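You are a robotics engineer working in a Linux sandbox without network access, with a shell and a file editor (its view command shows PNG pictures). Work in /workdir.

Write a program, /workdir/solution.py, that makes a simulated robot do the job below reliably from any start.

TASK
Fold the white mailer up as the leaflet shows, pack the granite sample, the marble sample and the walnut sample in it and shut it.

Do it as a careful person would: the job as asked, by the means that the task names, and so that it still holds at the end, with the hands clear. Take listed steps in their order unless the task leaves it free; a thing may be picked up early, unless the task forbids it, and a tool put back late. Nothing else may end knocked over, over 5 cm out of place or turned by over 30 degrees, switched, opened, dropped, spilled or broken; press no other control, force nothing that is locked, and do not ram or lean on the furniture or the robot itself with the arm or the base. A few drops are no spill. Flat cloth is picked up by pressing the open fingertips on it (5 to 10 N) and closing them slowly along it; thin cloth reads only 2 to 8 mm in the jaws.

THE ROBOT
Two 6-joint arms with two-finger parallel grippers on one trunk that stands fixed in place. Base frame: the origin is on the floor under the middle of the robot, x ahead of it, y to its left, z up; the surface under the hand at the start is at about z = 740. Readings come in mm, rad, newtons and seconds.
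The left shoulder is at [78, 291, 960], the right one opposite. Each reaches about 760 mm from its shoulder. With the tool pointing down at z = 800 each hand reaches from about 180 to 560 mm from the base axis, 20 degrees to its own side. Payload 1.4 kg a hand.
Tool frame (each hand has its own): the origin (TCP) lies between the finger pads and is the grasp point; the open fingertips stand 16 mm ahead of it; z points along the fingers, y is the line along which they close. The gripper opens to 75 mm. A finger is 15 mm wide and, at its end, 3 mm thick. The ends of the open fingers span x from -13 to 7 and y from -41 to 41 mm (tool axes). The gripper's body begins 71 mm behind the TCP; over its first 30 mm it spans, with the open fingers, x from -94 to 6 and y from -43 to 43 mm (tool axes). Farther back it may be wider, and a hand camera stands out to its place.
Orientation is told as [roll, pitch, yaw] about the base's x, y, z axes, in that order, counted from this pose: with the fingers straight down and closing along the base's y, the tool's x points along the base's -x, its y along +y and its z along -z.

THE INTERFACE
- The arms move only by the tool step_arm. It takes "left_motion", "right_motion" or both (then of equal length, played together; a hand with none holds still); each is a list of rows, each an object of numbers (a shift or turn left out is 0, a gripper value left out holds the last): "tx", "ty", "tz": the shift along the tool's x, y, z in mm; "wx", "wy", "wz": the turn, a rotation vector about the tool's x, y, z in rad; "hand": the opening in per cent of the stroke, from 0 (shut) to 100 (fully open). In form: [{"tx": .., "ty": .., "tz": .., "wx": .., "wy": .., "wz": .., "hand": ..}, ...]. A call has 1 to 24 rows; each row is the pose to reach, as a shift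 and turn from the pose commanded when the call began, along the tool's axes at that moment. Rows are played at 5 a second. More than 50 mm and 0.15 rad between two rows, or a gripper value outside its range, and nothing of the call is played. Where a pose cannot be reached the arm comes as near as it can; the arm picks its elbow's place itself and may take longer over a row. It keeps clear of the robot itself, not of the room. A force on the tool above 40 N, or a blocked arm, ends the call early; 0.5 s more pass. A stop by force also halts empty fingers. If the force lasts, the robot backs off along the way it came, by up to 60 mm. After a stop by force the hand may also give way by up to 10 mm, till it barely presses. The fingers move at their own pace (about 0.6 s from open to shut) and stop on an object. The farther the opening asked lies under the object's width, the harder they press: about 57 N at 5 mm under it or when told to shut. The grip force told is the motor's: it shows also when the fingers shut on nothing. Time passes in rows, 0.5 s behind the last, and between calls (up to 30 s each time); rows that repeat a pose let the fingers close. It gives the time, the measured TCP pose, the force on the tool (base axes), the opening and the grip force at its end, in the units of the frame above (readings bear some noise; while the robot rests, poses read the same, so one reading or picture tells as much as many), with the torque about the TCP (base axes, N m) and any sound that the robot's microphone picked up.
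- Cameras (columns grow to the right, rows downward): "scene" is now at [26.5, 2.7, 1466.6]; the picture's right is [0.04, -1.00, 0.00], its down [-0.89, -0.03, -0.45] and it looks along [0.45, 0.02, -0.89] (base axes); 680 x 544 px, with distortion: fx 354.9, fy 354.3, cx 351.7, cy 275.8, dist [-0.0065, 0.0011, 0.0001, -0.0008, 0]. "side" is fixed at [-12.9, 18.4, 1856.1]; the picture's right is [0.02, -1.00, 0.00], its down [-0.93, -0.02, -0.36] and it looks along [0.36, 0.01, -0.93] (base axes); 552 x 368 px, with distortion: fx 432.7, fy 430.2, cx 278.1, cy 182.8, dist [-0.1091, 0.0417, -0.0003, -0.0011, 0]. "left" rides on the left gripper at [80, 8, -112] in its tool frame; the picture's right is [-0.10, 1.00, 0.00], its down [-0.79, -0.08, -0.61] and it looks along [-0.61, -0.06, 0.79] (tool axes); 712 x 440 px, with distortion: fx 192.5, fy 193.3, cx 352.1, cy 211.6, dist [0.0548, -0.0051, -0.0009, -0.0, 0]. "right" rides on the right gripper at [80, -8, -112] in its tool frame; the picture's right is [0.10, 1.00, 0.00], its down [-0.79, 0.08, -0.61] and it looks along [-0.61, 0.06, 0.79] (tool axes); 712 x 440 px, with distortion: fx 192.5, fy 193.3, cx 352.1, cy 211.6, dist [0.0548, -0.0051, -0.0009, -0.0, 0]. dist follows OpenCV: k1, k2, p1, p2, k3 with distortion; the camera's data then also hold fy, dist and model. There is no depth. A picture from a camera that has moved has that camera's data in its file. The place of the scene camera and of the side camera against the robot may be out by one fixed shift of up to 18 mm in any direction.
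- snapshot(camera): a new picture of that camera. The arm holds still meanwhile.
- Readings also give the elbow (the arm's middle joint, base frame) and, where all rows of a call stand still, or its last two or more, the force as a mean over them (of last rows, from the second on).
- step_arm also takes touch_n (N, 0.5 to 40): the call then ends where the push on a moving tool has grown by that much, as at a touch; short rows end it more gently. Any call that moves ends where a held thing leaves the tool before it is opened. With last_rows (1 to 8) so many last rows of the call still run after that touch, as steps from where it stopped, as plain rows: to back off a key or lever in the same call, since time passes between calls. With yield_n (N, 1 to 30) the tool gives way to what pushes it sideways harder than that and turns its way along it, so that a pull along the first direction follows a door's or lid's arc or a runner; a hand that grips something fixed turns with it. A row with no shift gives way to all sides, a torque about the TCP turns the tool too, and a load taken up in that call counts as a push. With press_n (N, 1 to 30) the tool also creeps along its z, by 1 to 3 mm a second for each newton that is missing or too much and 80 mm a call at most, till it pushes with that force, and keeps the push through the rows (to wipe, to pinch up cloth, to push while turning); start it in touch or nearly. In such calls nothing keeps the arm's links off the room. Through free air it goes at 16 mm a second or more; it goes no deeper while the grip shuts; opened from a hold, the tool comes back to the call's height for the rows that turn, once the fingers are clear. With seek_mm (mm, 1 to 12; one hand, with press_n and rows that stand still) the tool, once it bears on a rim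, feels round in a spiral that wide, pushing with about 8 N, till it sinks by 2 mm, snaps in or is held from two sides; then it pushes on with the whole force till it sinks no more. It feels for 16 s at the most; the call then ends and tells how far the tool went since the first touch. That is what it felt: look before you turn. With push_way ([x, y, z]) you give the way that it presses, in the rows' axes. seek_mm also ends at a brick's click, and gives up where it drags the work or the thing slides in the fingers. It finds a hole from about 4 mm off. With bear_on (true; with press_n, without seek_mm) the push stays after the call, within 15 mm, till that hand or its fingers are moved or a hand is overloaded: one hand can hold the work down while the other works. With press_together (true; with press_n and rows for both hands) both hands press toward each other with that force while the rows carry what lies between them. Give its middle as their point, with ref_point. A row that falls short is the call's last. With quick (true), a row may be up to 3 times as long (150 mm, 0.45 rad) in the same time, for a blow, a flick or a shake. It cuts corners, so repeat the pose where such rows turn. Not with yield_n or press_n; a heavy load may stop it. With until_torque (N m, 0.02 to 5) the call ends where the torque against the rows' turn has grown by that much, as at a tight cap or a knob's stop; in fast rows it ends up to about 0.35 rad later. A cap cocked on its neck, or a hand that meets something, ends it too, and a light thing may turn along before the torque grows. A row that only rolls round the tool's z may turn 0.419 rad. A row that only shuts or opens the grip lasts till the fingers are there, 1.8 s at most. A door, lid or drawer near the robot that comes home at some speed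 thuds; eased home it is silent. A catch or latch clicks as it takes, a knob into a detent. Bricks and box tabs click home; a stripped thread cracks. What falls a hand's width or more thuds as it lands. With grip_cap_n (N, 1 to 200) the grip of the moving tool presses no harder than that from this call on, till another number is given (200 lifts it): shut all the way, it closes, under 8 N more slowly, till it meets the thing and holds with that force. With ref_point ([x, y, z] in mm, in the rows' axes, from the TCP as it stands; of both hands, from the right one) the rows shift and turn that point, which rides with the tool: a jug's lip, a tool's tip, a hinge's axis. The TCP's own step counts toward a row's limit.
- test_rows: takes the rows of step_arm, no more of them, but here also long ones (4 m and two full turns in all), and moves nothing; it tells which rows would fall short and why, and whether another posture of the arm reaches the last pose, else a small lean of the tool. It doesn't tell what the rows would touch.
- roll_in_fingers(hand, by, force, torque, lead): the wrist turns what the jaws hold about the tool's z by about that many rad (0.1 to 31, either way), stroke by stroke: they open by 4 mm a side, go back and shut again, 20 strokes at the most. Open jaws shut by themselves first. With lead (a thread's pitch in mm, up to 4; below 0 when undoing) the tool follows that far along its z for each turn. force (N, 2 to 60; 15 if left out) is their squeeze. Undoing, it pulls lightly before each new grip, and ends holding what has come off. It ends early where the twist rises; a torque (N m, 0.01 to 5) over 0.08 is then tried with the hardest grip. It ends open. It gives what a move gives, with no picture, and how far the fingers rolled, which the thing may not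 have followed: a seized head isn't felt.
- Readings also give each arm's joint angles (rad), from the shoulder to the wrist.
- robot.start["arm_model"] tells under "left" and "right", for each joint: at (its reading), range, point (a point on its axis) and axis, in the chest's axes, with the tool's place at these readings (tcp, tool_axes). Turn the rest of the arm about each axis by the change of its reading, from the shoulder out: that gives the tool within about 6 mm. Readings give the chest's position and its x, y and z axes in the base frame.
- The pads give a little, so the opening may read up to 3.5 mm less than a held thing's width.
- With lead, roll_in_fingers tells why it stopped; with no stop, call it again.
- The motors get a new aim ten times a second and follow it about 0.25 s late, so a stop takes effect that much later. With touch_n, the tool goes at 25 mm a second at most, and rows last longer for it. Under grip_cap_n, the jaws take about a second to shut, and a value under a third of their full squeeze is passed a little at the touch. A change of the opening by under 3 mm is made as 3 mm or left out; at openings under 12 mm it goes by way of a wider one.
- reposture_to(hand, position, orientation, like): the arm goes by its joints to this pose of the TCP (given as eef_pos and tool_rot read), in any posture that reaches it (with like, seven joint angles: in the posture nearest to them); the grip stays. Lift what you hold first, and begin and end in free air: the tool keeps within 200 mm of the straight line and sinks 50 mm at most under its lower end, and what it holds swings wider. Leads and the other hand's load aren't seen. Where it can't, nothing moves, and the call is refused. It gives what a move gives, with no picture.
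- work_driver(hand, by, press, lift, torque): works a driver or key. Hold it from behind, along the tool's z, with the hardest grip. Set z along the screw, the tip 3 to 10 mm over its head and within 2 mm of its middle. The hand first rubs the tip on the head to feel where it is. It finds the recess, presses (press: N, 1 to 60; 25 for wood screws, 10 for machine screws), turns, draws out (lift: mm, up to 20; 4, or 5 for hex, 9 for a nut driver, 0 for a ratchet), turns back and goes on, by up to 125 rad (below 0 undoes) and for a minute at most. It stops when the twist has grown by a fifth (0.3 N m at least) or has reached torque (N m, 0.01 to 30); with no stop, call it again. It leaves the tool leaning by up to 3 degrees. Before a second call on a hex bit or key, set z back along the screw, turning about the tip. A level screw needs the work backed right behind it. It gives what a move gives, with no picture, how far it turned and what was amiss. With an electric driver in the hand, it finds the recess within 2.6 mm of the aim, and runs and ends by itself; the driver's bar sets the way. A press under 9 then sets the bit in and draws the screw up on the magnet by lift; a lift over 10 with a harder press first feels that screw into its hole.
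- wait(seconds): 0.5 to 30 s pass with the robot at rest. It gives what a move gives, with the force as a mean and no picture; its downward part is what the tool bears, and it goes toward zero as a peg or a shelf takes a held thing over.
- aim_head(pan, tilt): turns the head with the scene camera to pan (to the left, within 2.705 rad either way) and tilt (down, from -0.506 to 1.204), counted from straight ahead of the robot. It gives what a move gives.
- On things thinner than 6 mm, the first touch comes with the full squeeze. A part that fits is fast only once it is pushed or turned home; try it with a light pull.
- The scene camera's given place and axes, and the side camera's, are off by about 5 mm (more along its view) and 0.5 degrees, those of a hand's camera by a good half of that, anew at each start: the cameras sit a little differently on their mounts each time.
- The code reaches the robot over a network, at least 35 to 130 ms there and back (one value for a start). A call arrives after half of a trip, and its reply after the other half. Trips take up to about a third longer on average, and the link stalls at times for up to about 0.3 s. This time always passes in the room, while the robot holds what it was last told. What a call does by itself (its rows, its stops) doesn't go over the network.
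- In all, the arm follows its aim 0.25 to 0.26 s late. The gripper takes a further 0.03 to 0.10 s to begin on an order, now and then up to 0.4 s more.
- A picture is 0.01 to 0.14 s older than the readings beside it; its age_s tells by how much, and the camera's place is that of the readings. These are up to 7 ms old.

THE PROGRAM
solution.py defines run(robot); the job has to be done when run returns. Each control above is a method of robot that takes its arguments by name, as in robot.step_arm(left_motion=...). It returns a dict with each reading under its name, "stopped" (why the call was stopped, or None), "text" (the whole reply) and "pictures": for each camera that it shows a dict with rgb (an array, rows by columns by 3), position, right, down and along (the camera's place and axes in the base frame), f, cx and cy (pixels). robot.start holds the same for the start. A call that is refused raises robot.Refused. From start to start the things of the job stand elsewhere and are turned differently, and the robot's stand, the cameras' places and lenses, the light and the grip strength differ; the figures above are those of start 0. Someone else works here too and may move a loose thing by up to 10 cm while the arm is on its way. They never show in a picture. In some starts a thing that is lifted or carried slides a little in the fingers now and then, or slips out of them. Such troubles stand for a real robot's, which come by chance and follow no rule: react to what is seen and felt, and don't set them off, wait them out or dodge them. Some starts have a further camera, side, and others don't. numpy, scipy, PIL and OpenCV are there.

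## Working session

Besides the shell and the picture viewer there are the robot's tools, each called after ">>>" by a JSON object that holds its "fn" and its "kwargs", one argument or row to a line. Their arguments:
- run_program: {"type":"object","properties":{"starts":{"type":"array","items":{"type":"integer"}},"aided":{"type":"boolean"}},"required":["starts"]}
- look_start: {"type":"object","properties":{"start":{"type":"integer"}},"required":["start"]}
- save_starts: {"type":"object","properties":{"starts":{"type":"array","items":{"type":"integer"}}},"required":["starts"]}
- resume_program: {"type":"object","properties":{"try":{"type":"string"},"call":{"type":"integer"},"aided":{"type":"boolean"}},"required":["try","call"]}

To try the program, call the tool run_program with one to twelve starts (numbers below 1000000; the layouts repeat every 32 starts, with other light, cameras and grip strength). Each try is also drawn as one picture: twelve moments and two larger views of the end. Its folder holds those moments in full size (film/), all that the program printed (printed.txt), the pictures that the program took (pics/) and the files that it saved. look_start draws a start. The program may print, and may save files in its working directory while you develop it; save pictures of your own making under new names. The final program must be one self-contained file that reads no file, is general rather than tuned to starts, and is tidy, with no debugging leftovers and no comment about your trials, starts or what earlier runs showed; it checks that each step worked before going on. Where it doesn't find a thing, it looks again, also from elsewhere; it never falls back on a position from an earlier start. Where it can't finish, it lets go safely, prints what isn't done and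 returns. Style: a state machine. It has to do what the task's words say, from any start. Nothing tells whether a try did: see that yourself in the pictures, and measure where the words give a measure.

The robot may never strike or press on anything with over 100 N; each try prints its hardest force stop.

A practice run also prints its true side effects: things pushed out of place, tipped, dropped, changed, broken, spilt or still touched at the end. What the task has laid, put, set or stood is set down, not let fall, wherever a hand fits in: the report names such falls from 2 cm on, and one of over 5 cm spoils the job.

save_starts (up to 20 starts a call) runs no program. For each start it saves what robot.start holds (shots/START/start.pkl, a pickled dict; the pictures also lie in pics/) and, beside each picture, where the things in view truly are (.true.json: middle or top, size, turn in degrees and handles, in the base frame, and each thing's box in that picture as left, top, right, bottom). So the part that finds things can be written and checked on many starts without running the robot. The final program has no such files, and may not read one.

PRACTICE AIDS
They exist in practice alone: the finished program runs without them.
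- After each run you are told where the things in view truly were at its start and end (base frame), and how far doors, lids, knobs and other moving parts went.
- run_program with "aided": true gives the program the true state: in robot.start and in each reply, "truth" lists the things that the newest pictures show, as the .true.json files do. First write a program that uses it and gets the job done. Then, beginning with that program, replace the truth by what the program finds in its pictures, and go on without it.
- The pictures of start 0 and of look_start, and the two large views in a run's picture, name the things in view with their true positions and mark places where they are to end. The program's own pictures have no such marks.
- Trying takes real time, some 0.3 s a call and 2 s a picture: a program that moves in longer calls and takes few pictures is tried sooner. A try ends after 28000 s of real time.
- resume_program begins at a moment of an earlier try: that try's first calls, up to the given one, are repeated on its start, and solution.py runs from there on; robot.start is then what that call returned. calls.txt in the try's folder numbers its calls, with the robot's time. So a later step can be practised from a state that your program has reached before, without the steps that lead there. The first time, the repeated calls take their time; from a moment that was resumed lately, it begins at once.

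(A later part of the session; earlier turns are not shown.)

```bash
cd /workdir; sed -n 1,260p dev/lib/f_fold.py
```

```text
# ---------------------------------------------------------------- a hand at the mailer

# Ways for a hand's camera to face, in the hand's axes.
OUTWARD, FORWARD = (1, 0, 0), (0, -1, 0)
HOLDING = -0.36, 0.3, -1


class Hand:
    """An arm's steps and moves in the mailer's axes, with X counted toward the arm's own side."""

    def __init__(self, job, arm):
        self.job, self.rig, self.arm, self.end = job, job.rig, arm, arm.name + " "
        self.pinned = None

    @property
    def axes(self):
        return self.job.mailer.axes * [-self.arm.side, 1, 1]

    @property
    def other(self):
        return self.job.left if self is self.job.right else self.job.right

    @property
    def place(self):
        return (self.arm.pose().p - self.job.mailer.origin) @ self.axes

    def step(self, place, pointing, camera, grip=0.0, push=(0, 0, 0), mailer=None):
        mailer = mailer or self.job.mailer
        axes = mailer.axes * [-self.arm.side, 1, 1]
        turned = tool_axes(axes @ pointing, axes @ camera)
        return self.arm.leaned(Step(mailer.origin + axes @ place, turned, grip, axes @ push))

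    def move(self, steps, speed, brace=None, **options):
        """Moves through the steps; the other hand, which holds the mailer, can brace it with a sideways force."""
        holder = self.other.arm
        braced = [] if brace is None else [(holder, holder.aim._replace(push=holder.aim.push * EZ + self.axes @ brace))]
        self.rig.move((self.arm, steps), *braced, speed=speed, **options)

    def swing(self, steps):
        self.rig.swing((self.arm, steps))

    def settle(self, tolerance=0.8):
        self.rig.settle(self.arm, tolerance=tolerance)

    def aside(self):
        """The step beside the mailer from which the hand's camera sees all of it."""
        return self.step((235, -50, 130), (-0.3, 0.15, -1), (1, -0.7, 0), mailer=self.job.station)

    def abreast(self):
        """The step from which the camera sees, between the open fingers, how far the lid is down."""
        return self.step((235, 15, 120), (-0.4, 0, -1), OUTWARD, 75, mailer=self.job.station)

    def pin(self, place, pointing, camera, force):
        """Holds the mailer down with the shut fingertips."""
        turned = tool_axes(pointing, camera)
        touch = vec(*place) + EZ * max(abs(turned[2, 0]) * 6, abs(turned[2, 1]) * 2)
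        over = vec(place[0], place[1] - 20 * (pointing[1] > 0.25), max(80, place[2] + 50))
        round_lid = [self.step((170, -85, 115), pointing, (1, -0.3, 0)), self.step((30, -55, 95), pointing, camera)]
        self.swing(round_lid * (pointing is HOLDING) + [self.step(over, pointing, camera)])
        self.job.confirm()
        self.move(self.step(touch + 6 * EZ, pointing, camera), 18)
        self.settle(1.5)
        self.pinned = self.step(touch - 2 * EZ, pointing, camera)
        self.move([self.pinned, self.pinned._replace(push=-force * EZ)], 4)
        self.job.confirm(self.other.arm)

    def press(self, force):
        self.move(self.pinned._replace(push=-force * EZ), 4)

    def hover(self):
        """Lifts the holding fingertips just clear and makes room; they still keep the mailer from rising."""
        before, self.pinned = self.pinned, self.pinned._replace(p=self.pinned.p + self.axes @ (14, -4, 0))
        self.move([before, lifted(before, 6), lifted(self.pinned, 6)], 4)

    def unpin(self, shift):
        free = self.arm.aim._replace(push=np.zeros(3))
        away = self.arm.leaned(free._replace(p=free.p + self.axes @ shift))
        self.pinned = None
        self.move([free, lifted(free, 8), away], 15)

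    def hold(self, place, force):
        """Holds the mailer down inside its walls, clear of the upright lid."""
        self.pin(place, HOLDING, OUTWARD, force)

    def leave(self):
        self.unpin((10, -30, 85))
        self.move(self.step((170, -85, 115), HOLDING, (1, -0.3, 0)), 25)
        self.swing(self.aside())


class Flap:
    """A flap that swings up from the bench, with the pad of one open finger at its free edge."""

    def __init__(self, hand, crease, outward, camera, pointing=None):
        self.hand, self.crease, self.outward, self.camera = hand, vec(*crease, 0), vec(*outward, 0), camera
        self.pointing = -0.19 * self.outward - EZ if pointing is None else pointing
        closing = tool_axes(self.pointing, camera)[:, 1]
        self.offset = -14 * closing * np.sign(closing @ self.outward)

    def step(self, radius, angle, rise=0.0, inward=0.0, lift=0.0, behind=0.0):
        """The pad at a radius and angle from the crease, pushing toward the crease and round it."""
        along, normal = self.outward * cosd(angle) + EZ * sind(angle), EZ * cosd(angle) - self.outward * sind(angle)
        place = self.crease + along * radius - normal * behind + EZ * rise + self.offset
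        return self.hand.step(place, self.pointing, self.camera, 28, normal * lift - along * inward)

    def pad(self):
        return self.hand.place - self.offset - self.crease

    def angle(self):
        return math.degrees(math.atan2(self.pad()[2], self.pad() @ self.outward))

    def engage(self, radius, force, rise=0.0):
        """Slides the pad along the bench against the edge and pushes on it. Gives the height of the bench."""
        hand, outside, first = self.hand, radius + 6, 7 if force > 10 else force
        hand.swing(self.step(outside, 0, 60))
        hand.move(self.step(outside, 0, 8 + rise), 15)
        hand.settle()
        hand.move([self.step(outside, 0, rise), self.step(outside, 0, rise, lift=-7)], 3)
        height = self.pad()[2]
        lead = [self.step(outside, 0, height, first / 2, -4 - 0.6 * first)]
        for push in sorted({first, force}):
            hand.move(lead + [self.step(radius - 4, 0, height, push, -4 - 0.9 * push)], 3,
                      brace=self.outward * 0.6 * push)
            hand.move([self.step(radius - 4, 0, height, push, -push * share) for share in (0.9, 0.6, 0.3, 0)], 3)
            lead = []
        return height

    def scoop(self, radius, force, lift, top, curl=0.0):
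        """Raises the edge by the pad's friction, far enough for it to stay off the bench. False if it slipped."""
        height = self.engage(radius, force)
        self.hand.move([self.step(radius - 4 - curl * (angle / top) ** 2.5, angle, height, force,
                                  lift * min(1, angle / 18)) for angle in np.linspace(0, top, 7)], 3)
        self.hand.rig.wait(4)
        held = self.pad() @ self.outward > (radius - curl) * cosd(top) - 20
        down = [self.step(radius - 2, 0.6 * top, 0, 0.6 * force, lift / 2), self.step(radius + 3, top / 2),
                self.step(radius + 15, top / 2)]
        self.hand.move((down if held else []) + [self.step(radius + 15, top / 2, 50)], 10, brace=np.zeros(3))
        return held


# ---------------------------------------------------------------- folding the tray

# Folded card springs back by some 40 per cent, so each crease is first bent well past its place.

EAR_WANTED = 90


def flatten(hand, step, angle, goal):
    """Presses a wall on, harder each time, till it lies at the goal angle, and keeps it there."""
    aim, force = goal - 3, 7
    for _ in range(6):
        hand.move(step(aim, force), 6)
        missing = goal - angle()
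        if missing < 1.2:
            break
        aim, force = min(aim + 0.55 * missing, goal + 10), min(force + 0.6 * missing, 20)
    hand.rig.wait(7)


def fold_front_wall(job, again):
    worker, holder = job.right, job.left
    holder.pin((10 + 4 * again, 18, 3), (-0.7, -0.1, -1), (0.7, -1, 0), 22)
    if job.fold("front") < 4:
        if not Flap(worker, (35, -61.5), (0, -1), OUTWARD, (0.03, 0.19, -1)).scoop(63.2, 13 + min(again, 3), 4, 24):
            raise Trouble("the front wall slipped off the finger")
        job.expect({"front": 7})
        job.confirm(worker.arm)
    flap, start = Flap(worker, (80, -61.5), (0, -1), OUTWARD, (-0.3, 0.25, -1)), job.fold("front")
    if start < 18:
        height = flap.engage(62, 7, 2)
        worker.move([flap.step(59, angle, height, 7, min(5, angle / 3)) for angle in (0, 5, 10, 15, 22, 30)], 4)
    else:
        worker.swing(flap.step(76, start - 10, 40))
        worker.move([flap.step(76, start - 10, 2), flap.step(55, start - 6, 2)], 8)
    worker.move([flap.step(radius, angle, 2, inward, lift, behind) for radius, angle, inward, lift, behind
                 in ((58, 45, 5, 5, 0), (56, 60, 2, 4.5, 0), (53, 75, 0, 4, 2), (50, 90, 0, 4, 2))
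                 if angle > min(start, 89)], 6)

    def over(angle, force):
        return flap.step(50, angle, 2, 0, force, 2)

    worker.move([over(angle, 4) for angle in (105, 120, 135, 145)], 6, brace=-EY)
    flatten(worker, over, flap.angle, 155 + 3 * min(again, 2))
    worker.move([over(angle, 0) for angle in (145, 120, 100, 84)] + [flap.step(70, 84), flap.step(100, 84)], 12)
    job.expect({"front": 92, "left front ear": -30, "right front ear": -30})
    worker.swing(worker.aside())
    holder.unpin((20, 0, 90))
    holder.swing(holder.aside())


def wing_grip(hand, reach, fold, grip, back=0.0, lift=0.0):
    """The fingers astride the right wing, which stands at that fold while the back wall stands at its own."""
    raised, crease, outward = turn(EX, back), vec(0, 61.5, 1.5), vec(cosd(fold), 0, sind(fold))
    twist = 0.36 * back
    place = raised @ (vec(97, 198, 1.5) + outward * reach - crease) + crease
    return hand.step(place, raised @ (-outward * cosd(twist) + EY * (0.05 - sind(twist))),
                     raised @ (outward * sind(twist) - EY * cosd(twist)), grip, raised @ EZ * lift)


def raise_wing(job):
    """Bends the right wing up from the bench and brings the open fingers round it."""
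    worker = job.right

    def spatula(X, Z, push=(0, 0, 0)):
        place = vec(X, 198, Z) + 20 * vec(-sind(26), 0, cosd(26))
        return worker.step(place, (-cosd(26), 0.05, -sind(26)), FORWARD, 40, push)

    if job.fold("right wing") > 25:
        worker.swing(wing_grip(worker, 105, 36, 34))
        worker.move(wing_grip(worker, 44, 36, 34), 10)
        return
    for force in (8, 10):
        if job.fold("right wing") < 7:
            Flap(worker, (97, 195), (1, 0), FORWARD).scoop(55, force, 3, 42)
            job.look([doubt("right wing", 0, 35)], [worker.arm])
    if job.fold("right wing") < 5:
        raise Trouble("the wing slipped off the finger")
    worker.swing(spatula(175, 50))
    worker.move(spatula(165, 9), 12)
    worker.settle()
    worker.move([spatula(162, 3, (0, 0, -1.5)), spatula(140, 3, (-1, 0, -1.5))], 5)
    worker.move([spatula(97 + 43 * cosd(angle), 3 + 43 * sind(angle), 2.5 * vec(-sind(angle), 0, cosd(angle)))
                 for angle in (10, 25, 40, 55, 62)], 6)
    job.rig.wait(5)
    worker.move(wing_grip(worker, 44, 50, 34), 8)
    job.expect({"right wing": 33})


def lift_lid(job, again):
    """Starts the back wall's fold, with the lid's right wing for a handle."""
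    worker, holder = job.right, job.left
    holder.pin((45, 185, 3), (-0.3, 0.3, -1), (1, -0.7, 0), 20)
    raise_wing(job)
    worker.move([wing_grip(worker, 44, 32, 24), wing_grip(worker, 24, 32, 16)], 7)
    holder.unpin((0, -45, 70))
    holder.pin((10, -12, 3), (-0.5, 0.05, -1), OUTWARD, 20)
    worker.move([wing_grip(worker, 24, 32, 0)] * 3, 25, grip_cap_n=6 + 3 * min(again, 2))
    worker.move([wing_grip(worker, 24, 32 - back / 6, 0, back, min(3, back / 5)) for back in (7, 15, 30)], 6)
    worker.move([wing_grip(worker, 24, 32 - back / 6, 0, back, 2) for back in (45, 60, 75, 88)], 9)
    job.rig.wait(4)
    worker.move([wing_grip(worker, 24, 17, 0, back) for back in (75, 60, 50)] + [wing_grip(worker, 24, 17, 30, 50)] * 2
                + [wing_grip(worker, 85, 17, 30, 50)], 14, grip_cap_n=200)
    job.expect({"back": 47, "right wing": 28})
    holder.unpin((60, 0, 90))
    job.rig.swing((holder.arm, holder.aside()), (worker.arm, worker.aside()))


def fold_back_wall(job, again):
    """Pushes the lid over from behind, then slides down to the back wall and presses that."""
    worker, holder, level, steep = job.right, job.left, (-1, 0.15, -0.62), (-0.6, 0, -1)

    def behind(X, radius, angle, force=0.0, gap=8, pointing=level):
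        along, normal = vec(0, cosd(angle), sind(angle)), vec(0, -sind(angle), cosd(angle))
        return worker.step(vec(X, 61.5, 1.5) + along * radius - normal * gap, pointing, FORWARD, 0, normal * force)

    def angle_now():
        _, Y, Z = worker.place - (0, 61.5, 1.5)
        return math.degrees(math.atan2(Z, Y) + math.asin(6 / math.hypot(Y, Z)))
```

```bash
cd /workdir; cat dev/lib/h_job.py; cat dev/lib/x_dev.py
```

```text
# ---------------------------------------------------------------- the job

# Poses (place, pointing, camera, in a hand's axes) like those of the work, from which the arms are calibrated.
CALIBRATION_POSES = [
    ((235, -50, 130), (-0.3, 0.15, -1), (1, -0.7, 0)), ((70, -15, 80), HOLDING, OUTWARD),
    ((240, -10, 65), (-0.19, 0, -1), FORWARD), ((70, 130, 80), (-0.3, 0.3, -1), (1, -0.7, 0)),
    ((175, 100, 70), (-0.9, 0.05, -0.44), FORWARD), ((105, -12, 70), (0, 0.5, -1), FORWARD),
    ((160, -40, 65), *ear_pose(15)), ((50, 18, 70), (-0.55, 0, -1), FORWARD),
    ((200, 10, 100), (-0.87, 0.4, -0.58), (-0.5, -0.87, 0)), ((80, -115, 65), (-0.3, 0.25, -1), OUTWARD),
]


class Job:
    """What is known of the bench, the mailer and the samples, and the looks that keep it up to date."""

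    def __init__(self, robot):
        self.rig, self.calibration = Rig(robot), Calibration()
        self.left, self.right = self.hands = [Hand(self, arm) for arm in self.rig.arms]
        self.station = Mailer(382, -10, -90)
        self.mailer = self.bench = None
        self.samples, self.packed = {}, {}
        self.tries, self.clicks, self.finished = Counter(), Counter(), set()

    def fold(self, name):
        return self.mailer.folds[name]

    def expect(self, folds):
        self.mailer.folds.update(folds)

    def missing(self):
        return [kind for kind in SAMPLES if kind not in self.samples and kind not in self.packed]

    def in_place(self, tolerance):
        """The mailer is near its station, or is not to be dragged any more."""
        return self.mailer.distance_from(self.station) < tolerance or self.fold("lid") > 25

    def stand_back(self):
        self.rig.swing(*[(hand.arm, hand.aside()) for hand in self.hands])

    def stand_wide(self):
        self.rig.swing(*[(arm, Step(vec(215, 430 * arm.side, 915), tool_axes(-EZ, (-1, 0.3 * arm.side, 0))))
                         for arm in self.rig.arms])

    def pictures(self, arms):
        return [self.rig.picture()] + [self.rig.picture(arm) for arm in arms]

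    def look(self, doubts, arms=None):
        """Measures the mailer's place and folds; searches for it if it is not where it was."""
        pictures = self.pictures(self.rig.arms if arms is None else arms)
        locked = {name for hand in self.hands if self.clicks[hand.end + "side"] > 1 for name in locked_folds(hand.end)}
        doubts = [(low, high) for low, high in doubts if locked.isdisjoint(low)]
        self.expect(dict.fromkeys(locked, 90))
        seen = self.mailer.changed()
        best = track(pictures, seen, doubts), seen
        if best[0] < 0.7:
            turns = np.arange(-180, 180, 4) if self.fold("front") < 45 else np.arange(-72, 73, 4)
            for seen in search_mailer(pictures[0], self.mailer, self.mailer.pose[2] + turns)[:4]:
                best = max(best, (track(pictures, seen, doubts), seen), key=lambda pair: pair[0])
        if best[0] < 0.5:
            raise Trouble("the mailer is not seen")
        self.mailer = best[1]
        for hand in self.hands:
            if side_done(self, hand.end):
                self.expect(locked_folds(hand.end))

    def review(self, doubts):
        """Looks at what has come of a step, and again from farther off if the mailer is not made out."""
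        try:
            if self.fold("lid") > 25:
                self.rig.swing(*[(hand.arm, hand.abreast()) for hand in self.hands])
            self.look(doubts, None if "calibrate" in self.finished else [])
        except Trouble:
            self.stand_wide()
            self.look(doubts, [])
            self.stand_back()
        if self.bench:
            self.station = choose_station(self.bench, flat=self.fold("front") < 45)

    def confirm(self, *arms):
        """Checks that the mailer is still where the hands are making for."""
        seen = self.mailer.changed()
        share = track(self.pictures(arms), seen, [])
        if share < 0.5 or seen.distance_from(self.mailer) > 8:
            raise Trouble("the mailer has moved")
        if arms:
            self.mailer.pose = seen.pose

    def survey(self, again):
        """Finds the flat blank."""
        self.stand_wide()
        self.rig.take(self.rig.robot.aim_head(pan=(0.0, 0.15, -0.15)[again % 3], tilt=1.1))
        picture = self.rig.picture()
        for blank in search_mailer(picture, self.station, range(-180, 180, 4))[:4]:
            if track([picture], blank, []) > 0.6:
                self.mailer = Mailer(*blank.pose)
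                return

    def map_bench(self, again):
        self.stand_wide()
        self.look([], [])
        self.bench = Bench(self.rig.picture(), self.mailer)

    def calibrate(self, count):
        blank, before = Mailer(*self.mailer.pose), len(self.calibration.sightings)
        poses = CALIBRATION_POSES[:count]
        self.calibration.add(self.rig.picture(), blank)
        for pair in zip(poses, poses[1:] + poses[:1]):
            self.rig.swing(*[(hand.arm, hand.step(*pose, mailer=Mailer(382, -10, -90)))
                             for hand, pose in zip(self.hands, pair)])
            for arm in self.rig.arms:
                self.calibration.add(self.rig.picture(arm), blank)
        self.stand_back()
        seen = blank.changed()
        still = track([self.rig.picture()], seen, []) > 0.6 and seen.distance_from(blank) < 5
        if not still or len(self.calibration.sightings) < before + count:
            self.calibration.forget(blank)
            raise Trouble("the blank was not seen well enough")
        self.mailer = seen

    def find_samples(self, again):
        """Looks for the missing samples from one place after another."""
        for stand in (self.stand_wide, self.stand_back)[::-1 if again % 2 else 1]:
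            stand()
            pictures = self.pictures(self.rig.arms)
            for kind in self.missing():
                sample = search_sample(pictures, self.mailer, self.bench, kind, min(0.015 * again, 0.1))
                if sample and (np.abs(self.mailer.local(sample.p)[:2]) < (100, 60)).all():
                    self.packed[kind] = self.mailer.local(sample.p) + 3 * EZ
                elif sample:
                    self.samples[kind] = sample
            if not self.missing():
                break
        self.stand_back()

    def withdraw(self, arm):
        """Sets down what a hand holds, draws it back along its fingers, and brings it up and out to its side."""
        rig, middle = self.rig, self.station.pose[1]
        if rig.carrying and 39 < arm.gap < 48 and arm.aim.grip == 0:
            with suppress(Trouble):
                rig.move((arm, lifted(arm.aim, TABLE + 5 - arm.aim.p[2])), speed=5, touch_n=10)
        now = arm.pose()._replace(grip=min(arm.gap + (10 if rig.carrying or arm.gap < 3 else 40), 75))
        back = now.p - 40 * now.R[:, 2]
        up = vec(*back[:2], max(back[2], TABLE + 100))
        out = vec(up[0], middle + arm.side * max(arm.side * (up[1] - middle), 220), up[2])
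        for place in (now.p, now.p, back, up, out):
            with suppress(Trouble):
                rig.move((arm, arm.leaned(now._replace(p=place))), speed=15, grip_cap_n=200)
        rig.anchor(arm)

    def let_go(self):
        """Frees both hands, the one that holds the mailer down last, and stands back."""
        for _ in range(3):
            for hand in sorted(self.hands, key=lambda hand: hand.pinned is not None):
                if hand.other.pinned:
                    with suppress(Trouble):
                        hand.other.press(10)
                self.withdraw(hand.arm)
                hand.pinned = None
            self.rig.carrying = False
            with suppress(Trouble):
                return self.stand_back()
        raise Trouble("the hands are not free")


# ---------------------------------------------------------------- the state machine

# A state: its action (job, earlier tries), whether its goal holds (job, degrees of slack), the folds that have to be
# measured after it, and how often it may be tried.
State = namedtuple("State", "act holds doubts tries", defaults=((), 5))


def folded(job, slack, wanted):
    return all(job.fold(name) >= angle - slack for name, angle in wanted.items())


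def ears_begun(job):
    return any(job.fold(name) > 45 for name in NAMES if "ear" in name)


def ears_of(wall, low, high):
    return [doubt(f"{end} {wall} ear", low, high) for end in ("left", "right")]


def ears_state(end):
    ears = f"{end} front ear", f"{end} back ear"
    return State(lambda job, again: fold_ears(getattr(job, end), again),
                 lambda job, slack: folded(job, slack, dict.fromkeys(ears, EAR_WANTED)) or side_done(job, end + " ")
                 or side_curled(job, end + " "),
                 [doubt("front", 65, 110), doubt("back", 65, 100)] + [doubt(ear, -60, 120) for ear in ears])


def side_state(end):
    shapes = ((0, 0, 0), (90, 90, 90)), ((0, 0, 0), (12, 115, 48)), ((45, 40, 10), (45, 80, 70))
    doubts = [(side_folds(end + " ", *low), side_folds(end + " ", *high)) for low, high in shapes]
    return State(lambda job, again: roll_side(getattr(job, end), again), lambda job, slack: side_done(job, end + " "),
                 doubts + [doubt(name, 0, 100) for name in side_folds(end + " ", 0, 0, 0)])


def packing_state(kind):
    return State(lambda job, again: pack_sample(job, kind, again), lambda job, slack: kind in job.packed, tries=8)


def wing_state(end):
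    return State(lambda job, again: fold_wing(getattr(job, end), again),
                 lambda job, slack: folded(job, slack, {end + " wing": 89}) or job.fold("lid") > 75,
                 [doubt("lid", -20, 10), doubt(end + " wing", -10, 115)])


STATES = {
    "survey": State(Job.survey, lambda job, slack: job.mailer is not None),
    "calibrate": State(lambda job, again: job.calibrate(6), lambda job, slack: "calibrate" in job.finished),
    "map bench": State(Job.map_bench, lambda job, slack: job.bench is not None),
    "find samples": State(Job.find_samples, lambda job, slack: not job.missing(), tries=12),
    "clear bench": State(clear_bench, lambda job, slack: slack > 18 or side_done(job, "right ")
                         or not samples_in_the_way(job), tries=12),
    "bring mailer": State(move_mailer, lambda job, slack: job.in_place(45), tries=12),
    "place mailer": State(move_mailer, lambda job, slack: job.in_place((11 if job.fold("front") < 45 else 20) + slack),
                          tries=12),
    "refine calibration": State(lambda job, again: job.calibrate(10),
                                lambda job, slack: "refine calibration" in job.finished),
    "front wall": State(fold_front_wall, lambda job, slack: folded(job, slack, {"front": 88}) or ears_begun(job),
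                        [doubt("front", 0, 110)] + ears_of("front", -75, 10)),
    "lift lid": State(lift_lid, lambda job, slack: job.fold("back") > 25,
                      [doubt("back", 0, 70), doubt("right wing", 0, 60)]),
    "back wall": State(fold_back_wall, lambda job, slack: folded(job, slack, {"back": 87}) or ears_begun(job),
                       [doubt("back", 40, 105)] + ears_of("back", -75, 10)),
    "left ears": ears_state("left"),
    "right ears": ears_state("right"),
    "square walls": State(square_walls, lambda job, slack: side_done(job, "left ")
                          or "square walls" in job.finished and folded(job, slack, {"front": 87, "back": 87}),
                          [doubt("front", 70, 105), doubt("back", 70, 100)]),
    "left side": side_state("left"),
    "flatten wing": State(flatten_wing, lambda job, slack: job.fold("right wing") < 12 + slack
                          or side_done(job, "right "), [doubt("right wing", -25, 50)]),
    "right side": side_state("right"),
    **{"pack " + kind: packing_state(kind) for kind in SAMPLES},
    "tuck flap": State(fold_tuck_flap, lambda job, slack: folded(job, slack, {"tuck": 55}),
                       [doubt("lid", -20, 10), doubt("tuck", -10, 90)]),
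    "left wing": wing_state("left"),
    "right wing": wing_state("right"),
    "shut lid": State(shut_lid, lambda job, slack: job.fold("lid") > 81, [doubt("lid", -10, 92)]),
}


def next_state(job, last):
    """The first state whose goal does not hold. Goals are eased for states that are past or often tried."""
    order = list(STATES)
    for name, state in STATES.items():
        slack = 2 * max(job.tries[name] - 1, 0) + 3 * (order.index(name) < order.index(last))
        if not state.holds(job, slack):
            return name
    return None


def perform(job, name):
    """Carries out a state's action, lets go if it goes wrong, and looks at what came of it."""
    state, errors = STATES[name], (Trouble, job.rig.robot.Refused)
    job.tries[name] += 1
    job.rig.clicks = job.clicks[name]
    try:
        state.act(job, job.tries[name] - 1)
        job.finished.add(name)
    except errors as trouble:
        print(f"{name}: {trouble}")
        job.let_go()
    job.clicks[name] = job.rig.clicks
    job.rig.anchor(*[arm for arm in job.rig.arms if arm.adrift])
    if job.mailer:
        job.review(state.doubts)


def run(robot):
    job, name = Job(robot), "survey"
    try:
        while name and job.tries[name] < STATES[name].tries:
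            perform(job, name)
            name = next_state(job, name)
    except (Trouble, robot.Refused) as trouble:
        print(f"{name}: {trouble}")
    if name:
        print("Not done:", ", ".join(list(STATES)[list(STATES).index(name):]))


import base64, sys, pickle, time, zlib, traceback
np.set_printoptions(precision=1,suppress=True,linewidth=200)
TN={'front wall':'front','back wall':'back','lid':'lid','tuck flap':'tuck'}
for e in('left ','right '): TN.update({e+'front ear':e+'front ear',e+'back ear':e+'back ear',e+'outer wall':e+'outer',e+'wall top':e+'top',e+'inner wall':e+'inner',e+'lid wing':e+'wing'})
def short(n): return ''.join(w[0] for w in n.split()) if ' ' in n else n
RESUME=None; STOP=None; PICS=[]; SAVES={}; D=type('D',(),dict(n=0,truth={},job=None,clock=0,t0=time.time()))
def say(*a):
    with open('log.txt','a') as f: print(f'[{D.n}]',*a,file=f)
class Proxy:
    def __init__(s,r,start): s.r=r; s.start=start; s.Refused=r.Refused
    def __getattr__(s,k):
        def call(**kw):
            D.n+=1; r=getattr(s.r,k)(**kw); D.clock=r.get('clock',D.clock)
            if k=='snapshot': D.truth.update({t['name']:t for t in r.get('truth') or []})
            else:
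                extra=[l for l in r['text'].split('\n') if l.strip() and (':' not in l or not l.startswith(('left_','right_','left joints','right joints','clock','chest','head','stops so')))]
                if extra: say('   !',k,str(extra)[:230])
                TRACE.append((D.n,k,{x:r.get(x) for x in r if x.startswith(('left_','right_'))},[(a.aim,a.trim) for a in D.job.rig.arms]))
                if MARGIN and k=='step_arm': margin(s.r,r)
                if PEEK and D.n>=PEEK[0] and k=='step_arm': peek(r)
            return r
        return call
TRACE=[]; PEEK=None; MARGIN=False; LOW={}
def margin(robot,r):
    rig=D.job.rig; rig.take(r); a,b=rig.arms; d=b.read[0]-a.read[0]
    if np.linalg.norm(d)>300: return
    f=sys._getframe(); where=''
    while f:
        if f.f_code.co_name not in('margin','call','play','move','swing','<listcomp>','settle') and not where: where=f'{f.f_code.co_name}:{f.f_lineno}'
        f=f.f_back
    D.n+=1; t=robot.test_rows(left_motion=[dict(zip(('tx','ty','tz'),map(float,a.read[1].T@vec(0,-k,0)))) for k in range(3,25,3)])['text']
    m=re.search(r'row (\d+)[^;]*other arm',t)
    if m: say('   MARGIN',where,3*int(m[1])-3)
def peek(r):
    job=D.job; job.rig.take(r); D.truth={}; f=sys._getframe(); where=''
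    while f:
        if f.f_code.co_name not in('peek','call','play','move','swing','<listcomp>') and not where: where=f'{f.f_code.co_name}:{f.f_lineno}'
        f=f.f_back
    for c in PEEK[1]: job.rig.picture(getattr(job.rig,c,None))
    h=getattr(job,PEEK[2]); T={TN[k[13:]]:t['now'] for k,t in D.truth.items() if k[13:] in TN}; c=D.truth.get('white mailer')
    say('     ',where,h.place,(h.arm.force@h.axes).round().astype(int),f'g{h.arm.gap:.0f}',*[f'{short(k)}={v:.0f}' for k,v in T.items() if short(k) in PEEK[3].split()],c['centre'][:2]+[c['yaw']] if c else '')
def plain(v):
    if isinstance(v,Mailer): return ('M',v.pose.tolist(),{k:float(x) for k,x in v.folds.items()})
    if isinstance(v,Step): return ('St',[plain(x) for x in v])
    if isinstance(v,Sample): return ('Sa',v.p.tolist(),float(v.yaw))
    if isinstance(v,np.ndarray): return ('A',v.tolist())
    if isinstance(v,dict): return {k:plain(x) for k,x in v.items()}
    if isinstance(v,(list,tuple)): return ('L',[plain(x) for x in v])
    return v.item() if isinstance(v,np.generic) else v
def rich(v):
    if isinstance(v,dict): return {k:rich(x) for k,x in v.items()}
    if not isinstance(v,tuple): return v
    return {'M':lambda:Mailer(*v[1],v[2]),'St':lambda:Step(*map(rich,v[1])),'Sa':lambda:Sample(vec(*v[1]),v[2]),'A':lambda:np.array(v[1]),'L':lambda:[rich(x) for x in v[1]]}[v[0]]()
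def state_of(job,bench=True):
    r=job.rig
    return plain(dict(mailer=job.mailer,station=job.station,samples=job.samples,packed=job.packed,clicks=dict(job.clicks),tries=dict(job.tries),finished=list(job.finished),head=r.head_terms,
        reply={k:v for k,v in r.reply.items() if k not in('pictures','truth')},arms=[dict(terms=a.terms,trim=a.trim,command=a.command,aim=a.aim) for a in r.arms],
        bench=(job.bench.front,np.minimum(job.bench.distances,250).astype(np.uint8).tobytes()) if job.bench and bench else None))
def restore(job,s):
    for k in('mailer','station','samples','packed'): setattr(job,k,s[k])
    job.clicks=Counter({k+'side'*k.endswith(' '):v for k,v in s.get('clicks',{}).items()}); job.tries=Counter(s['tries']); job.finished=set(s['finished']); job.rig.head_terms[:]=s['head']; job.rig.take(s['reply'])
    for a,d in zip(job.rig.arms,s['arms']): a.terms[:]=d['terms']; a.trim=d['trim']; a.command=tuple(d['command']); a.aim=d['aim']
    if s['bench']: job.bench=Bench.__new__(Bench); job.bench.front=s['bench'][0]; job.bench.distances=np.frombuffer(s['bench'][1],np.uint8).reshape(len(MAP_X),-1).astype(np.float32)
def _picture(self,arm=None):
    cam=arm.name if arm else 'scene'; c=self.robot.snapshot(camera=cam)['pictures'][cam]; d=dict(c)
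    d['png']=cv2.imencode('.jpg',d.pop('rgb')[:,:,::-1],[cv2.IMWRITE_JPEG_QUALITY,96,cv2.IMWRITE_JPEG_SAMPLING_FACTOR,cv2.IMWRITE_JPEG_SAMPLING_FACTOR_444])[1]
    PICS.append(dict(cam=cam,pic=d,n=D.n,state=state_of(D.job,False),truth=dict(D.truth))); return Picture(c,self,arm)
def report(job):
    m=job.mailer
    if m is None: return ''
    T={TN[k[13:]]:t['now'] for k,t in D.truth.items() if k[13:] in TN and 'now' in t}; c=D.truth.get('white mailer')
    s=f"{m.pose}"+(f"/{vec(*c['centre'][:2],c['yaw'])}" if c else '')
    for k,v in m.folds.items():
        t=T.get(k,v)
        if max(abs(v),abs(t))>3 and not(k.split()[-1] in('outer','top','inner','ear') and abs(v-90)<3.5 and abs(t-90)<3.5): s+=f' {short(k)}={v:.0f}'+(f'/{t:.0f}' if k in T else '')
    return s
def samples_text(job):
    s=''
    for k in SAMPLES:
        t=D.truth.get(k+' sample'); e=job.samples.get(k)
        s+=f' {k[:3]}='+(f'{vec(*e.p[:2],e.yaw).round()}' if e else f'in{job.packed[k][:2].round()}' if k in job.packed else '?')+(f"/{vec(*t['centre'],(t['yaw']+90)%180).round()}" if t else '')
    return s
def save():
    pickle.dump(dict(pics=PICS,saves=SAVES,trace=[plain(t) for t in TRACE]),open('log.pkl','wb'))
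def instrument():
    global perform,track,locate_sample
    Rig.picture=_picture; _perform,_track,_locate,_let=perform,track,locate_sample,Job.let_go
    def perform(job,name):
        SAVES[D.n]=name,state_of(job)
        if name==STOP: raise Trouble('STOP')
        say('>>>',name,job.tries[name] or '',f't={D.clock:.0f} real={time.time()-D.t0:.0f}')
        try: _perform(job,name)
        finally: save()
        say('   =',report(job),samples_text(job) if name.split()[0] in('find','clear','pack') else '')
    def track(pictures,mailer,doubts):
        old=mailer.changed(); share=_track(pictures,mailer,doubts); d=mailer.distance_from(old)
        if share<.8 or d>3: say(f'   track {len(pictures)} share {share:.2f} moved {d:.1f}',mailer.pose)
        return share
    def locate_sample(pictures,mailer,kind,near,reach=30):
        s,sure=_locate(pictures,mailer,kind,near,reach); t=D.truth.get(kind+' sample')
        if reach!=30: say('   locate',kind,vec(*s.p[:2],s.yaw),f'{sure:.2f}',vec(*t['centre'],(t['yaw']+90)%180) if t else '')
        return s,sure
    def let_go(job):
        say('   TROUBLE',traceback.format_exc().strip().split('\n')[-1],[l.split(', in ')[-1]+l.split(',')[1][5:] for l in traceback.format_exc().split('\n') if ', in ' in l][2:5]); _let(job)
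    Job.let_go=let_go
def run(robot):
    instrument(); name='survey'; s=None
    if RESUME: D.n,name,s=pickle.loads(zlib.decompress(base64.b64decode(RESUME))); s=rich(s)
    job=D.job=Job(Proxy(robot,s['reply'] if s else robot.start))
    if s: restore(job,s)
    try:
        if 'begin' in globals(): name=begin(job,name)
        while name and job.tries[name]<STATES[name].tries:
            perform(job,name); name=next_state(job,name)
    except (Trouble,robot.Refused) as t: say('END',t)
    except Exception: say(traceback.format_exc())
    SAVES[D.n]=name,state_of(job); save(); say('FINISHED' if not name else 'STOPPED at '+name,f't={D.clock:.0f} real={time.time()-D.t0:.0f}'); print('end',name,dict(job.tries-Counter(list(STATES))))
```

```bash
cd /workdir; sed -n 260,600p dev/lib/f_fold.py
```

```text
        return math.degrees(math.atan2(Z, Y) + math.asin(6 / math.hypot(Y, Z)))

    holder.pin((166, -25, 3), (-0.7, 0, -1), FORWARD, 24)
    start = max(min(job.fold("back") - 21, 60), 10)
    worker.swing(behind(190, 160, start))
    worker.move(behind(80, 160, start), 25)
    worker.move([behind(80, 162, angle, 1.6 * np.clip((angle - 40) / 50, 0, 1))
                 for angle in (27, 42, 60, 75, 90, 105, 120) if angle > start], 10)
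    worker.move([behind(78, 130, 130, 1.8, 8, (-0.8, 0.05, -0.8)), behind(75, 85, 132, 2.8, 7, steep),
                 behind(72, 50, 135, 4, 7, steep), behind(72, 50, 145, 4, 6, steep)], 8)
    flatten(worker, lambda angle, force: behind(72, 50, angle, force, 6, steep), angle_now, 155 + 3 * min(again, 2))
    worker.move([behind(72, 50, 145, 0, 7, steep), behind(72, 50, 132, 0, 7, steep), behind(75, 85, 130, 0, 8, steep),
                 behind(78, 130, 128, 0, 8, (-0.8, 0.05, -0.8))]
                + [behind(80, 162, angle) for angle in (120, 100, 85, 75)] + [behind(200, 150, 75)], 14)
    job.expect({"back": 91, "left back ear": -25, "right back ear": -25})
    worker.swing(worker.aside())
    holder.unpin((40, 0, 100))
    holder.swing(holder.aside())


def ear_pose(yaw, roll=0.0):
    return vec(-cosd(yaw), sind(yaw), -1.1), vec(-sind(yaw + roll), -cosd(yaw + roll), 0)


def start_front_ear(hand):
    """Swings a front ear part way, straddled and pushed low down, so that its wall stays where it is."""
    def straddle(angle, grip, gap=0.0, force=0.0, Z=14):
        along, normal = vec(cosd(angle), sind(angle), 0), vec(-sind(angle), cosd(angle), 0)
        roll = min(angle, angle / 2)
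        turned = tool_axes(-0.35 * along + (0.16 + (angle - roll) / 150) * normal - EZ, (cosd(roll), sind(roll), 0))
        closing = turned[:, 1] * np.sign(turned[:, 1] @ normal)
        place = vec(105, -61.5, Z) + along * 46 - normal * (1.5 + gap + 6 * sind(angle - roll)) + closing * grip / 2
        return hand.step(place, turned[:, 2], turned[:, 0], grip, normal * force)

    hand.swing(straddle(-22, 64, 31, Z=85))
    hand.move(straddle(-22, 64, 31), 15)
    hand.move([straddle(-18, 40, 10), straddle(-8, 30, 0, 1.5)]
              + [straddle(angle, 30, 0, 2.5) for angle in (10, 25, 40, 55)], 8)
    hand.rig.wait(3)
    hand.move([straddle(40, 30, 6), straddle(28, 36, 16), straddle(28, 36, 16, Z=80)], 14)


def fold_ear(hand, wall, peak):
    way = -1 if wall == "front" else 1

    def behind(angle, gap=0.0, force=0.0, reach=44, rise=0):
        up, inward = vec(0, way * cosd(88), sind(88)), vec(0, -way * sind(88), cosd(88))
        along, normal = EX * cosd(angle) + inward * sind(angle), inward * cosd(angle) - EX * sind(angle)
        yaws, roll = ([-15, 5, 28], 0) if wall == "front" else ([-5, 8, 38], 25)
        pose = ear_pose(np.interp(angle, [0, 60, 150], yaws), np.interp(angle, [90, 150], [0, roll]))
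        gap += 1.5 + np.abs(normal @ tool_axes(*pose)) @ [6, 2, 0]
        place = vec(105, way * 61.5, 1.5 + rise) + up * 15 + along * reach - normal * gap
        return hand.step(place, *pose, 0, normal * force)

    if wall == "front":
        if hand.job.fold(hand.end + "front ear") < 20:
            start_front_ear(hand)
        hand.swing(behind(0, 18, reach=80, rise=50))
        hand.move([behind(0, 18, reach=72), behind(0, 16, reach=46)], 15)
        hand.move([behind(angle, 0, 2) for angle in (15, 30, 45, 60)], 8)
    else:
        hand.swing(hand.step((165, 122, 85), *ear_pose(-10)))
        hand.move(hand.step((126, 122, 16), *ear_pose(-10)), 15)
        hand.move([hand.step(place, *ear_pose(-10)) for place in ((136, 104, 16), (146, 84, 16))]
                  + [behind(angle, 0, 2.5 * min(1, (angle + 20) / 30)) for angle in (0, 15, 30, 45, 60)], 8)
    hand.move([behind(angle, 0, 2) for angle in (75, 90, 105, 120, 132, 143, peak)], 8)
    hand.rig.wait(6)
    hand.move([behind(angle) for angle in (140, 125, 105, 88)] + [behind(75, 10), behind(70, 45, rise=40)], 14)
    hand.job.expect({f"{hand.end}{wall} ear": 90, wall: 82})


def fold_ears(worker, again):
    job, holder = worker.job, worker.other
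    holder.hold((30, -12, 3), 22)
    for wall in ("front", "back"):
        if job.fold(f"{worker.end}{wall} ear") < EAR_WANTED:
            fold_ear(worker, wall, 155 + 4 * min(again, 2))
    worker.swing(worker.aside())
    holder.leave()


def square_walls(job, again):
    """Pushes the front and back walls upright, where folding the ears has left them leaning out."""
    worker, holder, extra = job.right, job.left, 2 * min(again, 2)
    holder.hold((30, -12, 3), 22)
    pose = (-0.7, 0.2, -1), (1, -0.7, 0)
    worker.swing(worker.step((95, -105, 100), *pose))
    worker.move([worker.step((85, -105, 42), *pose), worker.step((85, -64 + extra, 42), *pose, 0, (0, 2.5, 0))], 10)
    job.rig.wait(2)
    worker.move([worker.step(place, *pose) for place in ((85, -100, 42), (190, -100, 110))], 15)
    pose = (-1, 0.15, -0.62), FORWARD
    worker.swing(worker.step((220, 40, 150), *pose))
    worker.move([worker.step((X, 150, 150), *pose) for X in (200, 80)], 25)
    worker.move(worker.step((80, 62 - 2 * extra, 150), *pose), 12)
    job.rig.wait(2)
    worker.move([worker.step((X, 120, 150), *pose) for X in (80, 200)], 15)
    job.expect({"front": 91, "back": 90})
    worker.swing(worker.aside())
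    holder.leave()


def side_folds(end, *angles):
    return dict(zip((end + "outer", end + "top", end + "inner"), angles))


def locked_folds(end):
    return side_folds(end, 90, 90, 90) | {end + "front ear": 90, end + "back ear": 90}


def side_done(job, end):
    """Both tabs were heard to click home; or the wall has been pressed home three times and is seen to stay."""
    standing = all(job.fold(name) > 70 for name in locked_folds(end))
    return job.clicks[end + "side"] > 1 or job.tries[end + "side"] > 2 and standing


def side_curled(job, end):
    """The side wall has been rolled over, and has sprung back."""
    return job.fold(end + "top") + job.fold(end + "inner") > 60 and not side_done(job, end)


def side_step(hand, X, Z, pitch, grip=0.0, push=(0, 0, 0)):
    """The upper fingertip at a place by the side wall, with the fingers pointing in and down by the pitch."""
    place = vec(X, -12, Z) - vec(-sind(pitch), 0, cosd(pitch)) * grip / 2
    return hand.step(place, (-cosd(pitch), 0.5 * sind(pitch) ** 2, -sind(pitch)), FORWARD, grip, push)


def rolling(hand, angle, pitch, grip, force):
    """The upper fingertip on the side wall's inner half, which has come over by that angle."""
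    top = min(angle - 10, 88)
    return side_step(hand, 108.3 - 6.7 * sind(top) - 47 * sind(angle) + 3 * cosd(angle),
                     64.5 + 6.7 * cosd(top) + 47 * cosd(angle) + 3 * sind(angle), pitch, grip,
                     -force * vec(cosd(angle), 0, sind(angle)))


def raise_flat_side(worker):
    """Lifts a side wall's strip by its far end and sweeps it up and over the ears."""
    job = worker.job

    def raising(angle, pitch=35, grip=0):
        return side_step(worker, 108.3 + 108 * cosd(angle) + 2 * sind(angle), 1.5 + 108 * sind(angle) - 2 * cosd(angle),
                         pitch, grip, 1.5 * vec(-sind(angle), 0, cosd(angle)))

    for force in (5, 6.5):
        if job.fold(worker.end + "top") < 9:
            Flap(worker, (108.3, -10), (1, 0), FORWARD).scoop(133, force, 1.2, 38, 15)
            job.look([doubt(worker.end + "top", 0, 45)], [worker.arm])
    if job.fold(worker.end + "top") < 7:
        raise Trouble("the side wall slipped off the finger")
    worker.swing(side_step(worker, 265, 60, 35))
    worker.move([side_step(worker, X, 6, 35) for X in (255, 226)], 10)
    worker.move([raising(10), raising(20), raising(35), raising(50, 38, 20), raising(65, 48, 50), raising(80, 60, 75),
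                 raising(95, 72, 75), raising(108, 84, 75)], 9)
    worker.move([rolling(worker, 55, 88, 75, 3)] + [rolling(worker, angle, 90, 75, 3) for angle in (70, 85, 100)]
                + [rolling(worker, 115, 90, 72, 2.5)], 6)


def raise_curled_side(worker):
    """Stands up a side wall that has sprung back with the lower finger, then brings the upper one down on it."""
    def under(angle, radius=54, force=4.0, pitch=None, grip=75, rise=0):
        pitch = pitch or np.interp(angle, [25, 50], [26, 35])
        X, Z = 108.3 + radius * cosd(angle) + 3 * sind(angle), max(radius * sind(angle) - 3 * cosd(angle), 3) + rise
        return side_step(worker, X - grip * sind(pitch), Z + grip * cosd(pitch), pitch, grip,
                         force * vec(-sind(angle), 0, cosd(angle)))

    start = np.clip(worker.job.fold(worker.end + "outer") - 12, 0, 60)
    worker.swing(under(0, 105, 0, rise=60))
    worker.move([under(0, 100, 0, rise=4), under(start, 75, 0)], 12)
    worker.settle()
    worker.move([under(start, 56, 0)] + [under(angle) for angle in range(15, 91, 15) if angle > start], 5)
    worker.move([under(90, pitch=55, grip=69), under(90, 52, 3, 70, 62), rolling(worker, 100, 80, 58, 0),
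                 rolling(worker, 115, 90, 56, 2)], 5)


def lock_side(worker):
    """Pinches the double wall, draws its inner half down till the tabs click into the floor, and presses them home."""
    def upright(X, Z, grip, outward=0.0, down=0.0):
        return worker.step((X, -12, Z), (0, 0.5, -1), FORWARD, grip, (outward, 0, -down))

    worker.move([upright(109.8 - grip / 2, Z, grip) for Z, grip in ((22, 34), (12, 36), (10, 36))], 4)
    worker.settle()
    worker.move([upright(109.8 - grip / 2, Z, grip) for Z, grip in ((10.5, 28), (11, 20), (12, 14))], 4)
    for force in (4, 6, 3, 5):
        worker.move([upright(105.3, 13, 5)] * 4, 4, grip_cap_n=30)
        if worker.rig.clicks > 1:
            break
        worker.other.press(10)
        worker.move([upright(105.3, 13, 5, force)] * 2 + [upright(107, 13, 13, force), upright(108, 12, 16, force),
                                                          upright(108, 8, 16, force, force)], 2, grip_cap_n=6)
        worker.move([upright(105.3, 8, 16), upright(105.3, 13, 16)], 3)
    worker.move([upright(105.3, Z, grip) for Z, grip in ((12, 14), (12, 24), (30, 36), (90, 36))]
                + [upright(105, Z, 0) for Z in (90, 77)], 10, grip_cap_n=200)
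    worker.settle()
    worker.move([upright(104.5, Z, 0, 0, force) for Z, force in ((68, 3), (67, 22), (67, 22), (68, 0), (100, 0))], 4)


def roll_side(worker, again):
    """Stands a side wall up, rolls its inner half over the ears and locks it."""
    job, holder, end = worker.job, worker.other, worker.end
    job.finished.discard("square walls")
    holder.hold((50, -15, 3), 22)
    if side_curled(job, end):
        raise_curled_side(worker)
    else:
        raise_flat_side(worker)
    worker.move([rolling(worker, 125, 90, 56, 2), rolling(worker, 140, 90, 42, 1), rolling(worker, 155, 90, 31, 0)], 5)
    holder.hover()
    lock_side(worker)
    job.expect(locked_folds(end) | {"front": 90, "back": 90})
    worker.swing(worker.aside())
    holder.leave()


def flatten_wing(job, again):
    """Bends the right wing back, out of the right side wall's way."""
    worker, holder = job.right, job.left

    def before(angle, force=0.0, gap=0, reach=38, Z=104):
        along, normal = vec(cosd(angle), -sind(angle), 0), vec(sind(angle), cosd(angle), 0)
        yaw = np.interp(angle, [-45, 40], [35, 60])
        return worker.step(vec(97, 61.5, Z) + along * reach - normal * (4 + gap), (-cosd(yaw), sind(yaw), -0.75),
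                           (cosd(yaw), -sind(yaw), 0), 0, normal * force)

    holder.hold((12, -15, 3), 25)
    worker.swing(before(45, 0, 25, 80, 130))
    worker.move(before(45, 0, 12), 15)
    worker.move([before(30, 1), before(10, 3), before(-10, 4), before(-30, 4), before(-50 - 8 * min(again, 1), 4)], 7)
    job.rig.wait(5)
    worker.move([before(-25), before(0), before(15, 0, 15), before(15, 0, 25, 90, 120)], 14)
    job.expect({"right wing": -3})
    worker.swing(worker.aside())
    holder.leave()


# ---------------------------------------------------------------- folding the lid

def middle_of_load(hand):
    """A place on the packed sample that lies nearest to the middle of the box."""
    places = [place * [-hand.arm.side, 1, 1] for place in hand.job.packed.values()]
    return min(places, key=lambda place: abs(place[0] - 10)) + (4, -20, 18)


def fold_tuck_flap(job, again):
    """Pinches the tuck flap from the side and rolls it over; the lid gives way backward meanwhile."""
    worker, holder, rest = job.right, job.left, job.fold("tuck")

    def astride(fold, lid, grip=0, away=0):
        along = vec(0, -sind(lid + fold), cosd(lid + fold))
        place = vec(68, 61.5 - 120 * sind(lid), 64.5 + 120 * cosd(lid)) + along * 22 + vec(1, -0.15, -0.1) * away
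        return worker.step(place, -EX * cosd(28) - along * sind(28), -along, grip)

    holder.hold(middle_of_load(holder), 25)
    rest, lid = max(rest, 0), np.clip(job.fold("back") + job.fold("lid") - 90, -10, 5)
    worker.swing(astride(rest, lid, 50, 100))
    worker.move(astride(rest, lid, 50), 15)
    worker.move([astride(rest, lid)] * 3, 25, grip_cap_n=200)
    worker.move([astride(fold, -0.27 * fold) for fold in (15, 30, 45, 60, 75, 90, 100, 112 + 5 * min(again, 1))
                 if fold > rest], 8)
    job.rig.wait(5)
    worker.move([astride(90, -20), astride(68, -8)], 12)
    worker.move([astride(64, -4), astride(64, -4, 30), astride(64, -4, 30), astride(64, -4, 30, 100)], 14)
    job.expect({"tuck": 62, "lid": -5})
    worker.swing(worker.aside())
    holder.leave()


def fold_wing(worker, again):
    job, holder = worker.job, worker.other

    def behind(angle, force=0.0, gap=0, reach=36):
        along, normal = vec(cosd(angle), -sind(angle), 0), vec(-sind(angle), -cosd(angle), 0)
        yaw = np.interp(angle, [0, 90, 168], [0, 15, 48])
        pointing, camera = vec(-cosd(yaw), sind(yaw), -math.tan(math.pi / 6)), vec(-sind(yaw), -cosd(yaw), 0)
        place = vec(97, 61.5, 104) + along * reach - normal * (1.5 + gap + 6 * abs(camera @ normal))
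        return worker.step(place, pointing, camera, 0, normal * force)

    holder.hold(middle_of_load(holder), 25)
    worker.swing(behind(0, 0, 34, 110))
    worker.move([behind(0, 0, 26), behind(0, 0, 10)], 15)
    worker.move([behind(0, 2), behind(15, 4.5), behind(30, 5), behind(45, 4)], 6)
    worker.move([behind(angle, 3.5) for angle in (60, 75, 90, 105, 120, 135, 150, 160, 172 + 5 * min(again, 2))], 8)
    job.rig.wait(7)
    worker.move([behind(angle) for angle in (150, 130, 110, 95)] + [behind(90, 0, 60)], 14)
    job.expect({worker.end + "wing": 94, "lid": -9})
    worker.swing(worker.aside())
    holder.leave()


def shut_lid(job, again):
    """Tips the lid forward, takes lid and tuck flap between the fingers and steers the flap behind the front wall."""
    worker, holder = job.right, job.left

    def behind(lid, force=0.0, gap=0, X=40):
        along, normal = vec(0, -sind(lid), cosd(lid)), vec(0, cosd(lid), sind(lid))
        place = vec(X, 61.5, 64.5) + along * 104 + normal * (8 + gap)
        return worker.step(place, (-1, 0.15, -0.62), FORWARD, 0, -normal * force)

    def astride(lid, tuck, reach=28, away=0, slack=0, effort=1):
        lean, flap = np.interp(lid, [35, 70], [12, 38]), lid + tuck
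        crease, along = vec(-10, 61.5 - 120 * sind(lid), 64.5 + 120 * cosd(lid)), vec(0, -sind(flap), cosd(flap))
        flap_normal, lid_normal, closing = (vec(0, cosd(angle), sind(angle)) for angle in (flap, lid, lean))
        pointing = unit(vec(-0.4, sind(lean), -cosd(lean)))
        grip = (reach * sind(tuck) + 1.5 - 1.5 * cosd(tuck)) / cosd(lid - lean)
        place = crease + along * reach + 1.5 * flap_normal + closing * grip / 2 - pointing * away
        push = -effort * (flap_normal * np.clip((tuck - 66) / 7, 0, 6) + 2 * lid_normal)
        return worker.step(place, pointing, OUTWARD, grip + slack, push)

    def on_top(lid, force):
        place = vec(-10, 61.5 - 100 * sind(lid), 67 + 100 * cosd(lid)) - 30 * vec(0, cosd(30), sind(30))
        return worker.step(place, (-0.4, sind(30), -cosd(30)), OUTWARD, 60, -force * EZ)

    holder.pin((105, -15, 66), (-0.65, 0.1, -1), FORWARD, 22)
    if job.fold("lid") < 25:
        start = min(job.fold("back") + job.fold("lid") - 94, -12)
        worker.swing(behind(start, 0, 15, 200))
        worker.move(behind(start, 0, 15), 25)
        worker.move([behind(0, 1), behind(15, 3), behind(30, 3), behind(45, 2.5), behind(65, 2.5)], 10)
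        job.rig.wait(4)
        worker.move([behind(50), behind(30), behind(25, 0, 20)], 14)
        job.expect({"lid": 36})
        worker.move(astride(36, 70, 28, 50, 24, 0), 25)
    else:
        worker.swing([worker.step((150, -60, 200), (-0.4, 0.2, -1), OUTWARD), astride(36, 70, 28, 50, 24, 0)])
    job.confirm(worker.arm)
    lid, tuck = np.clip(job.fold("lid"), 36, 56), np.clip(job.fold("tuck"), 70, 85)
    worker.move([astride(lid, tuck, 28, away, 24, 0) for away in (40, 0)]
                + [astride(max(lid, angle), bend, 28, 0, slack) for angle, bend, slack
                   in ((38, 85, 14), (42, 100, 6), (48, 110, 0), (54, 114, 0), (60, 114, 0), (66, 112, 0))]
                + [astride(73, 106, 24)], 6)
    worker.move([on_top(76, 2), on_top(82, 4), on_top(90, 8), on_top(90, 16), on_top(90, 16)], 5)
    job.rig.wait(5)
    worker.move([on_top(90, 0), on_top(40, 0), astride(36, 70, 28, 50, 24, 0)], 8)
    job.expect({"lid": 90, "tuck": 88, "left wing": 91, "right wing": 91})
    worker.swing(worker.aside())
    holder.unpin((20, 0, 50))
    holder.swing(holder.aside())
```

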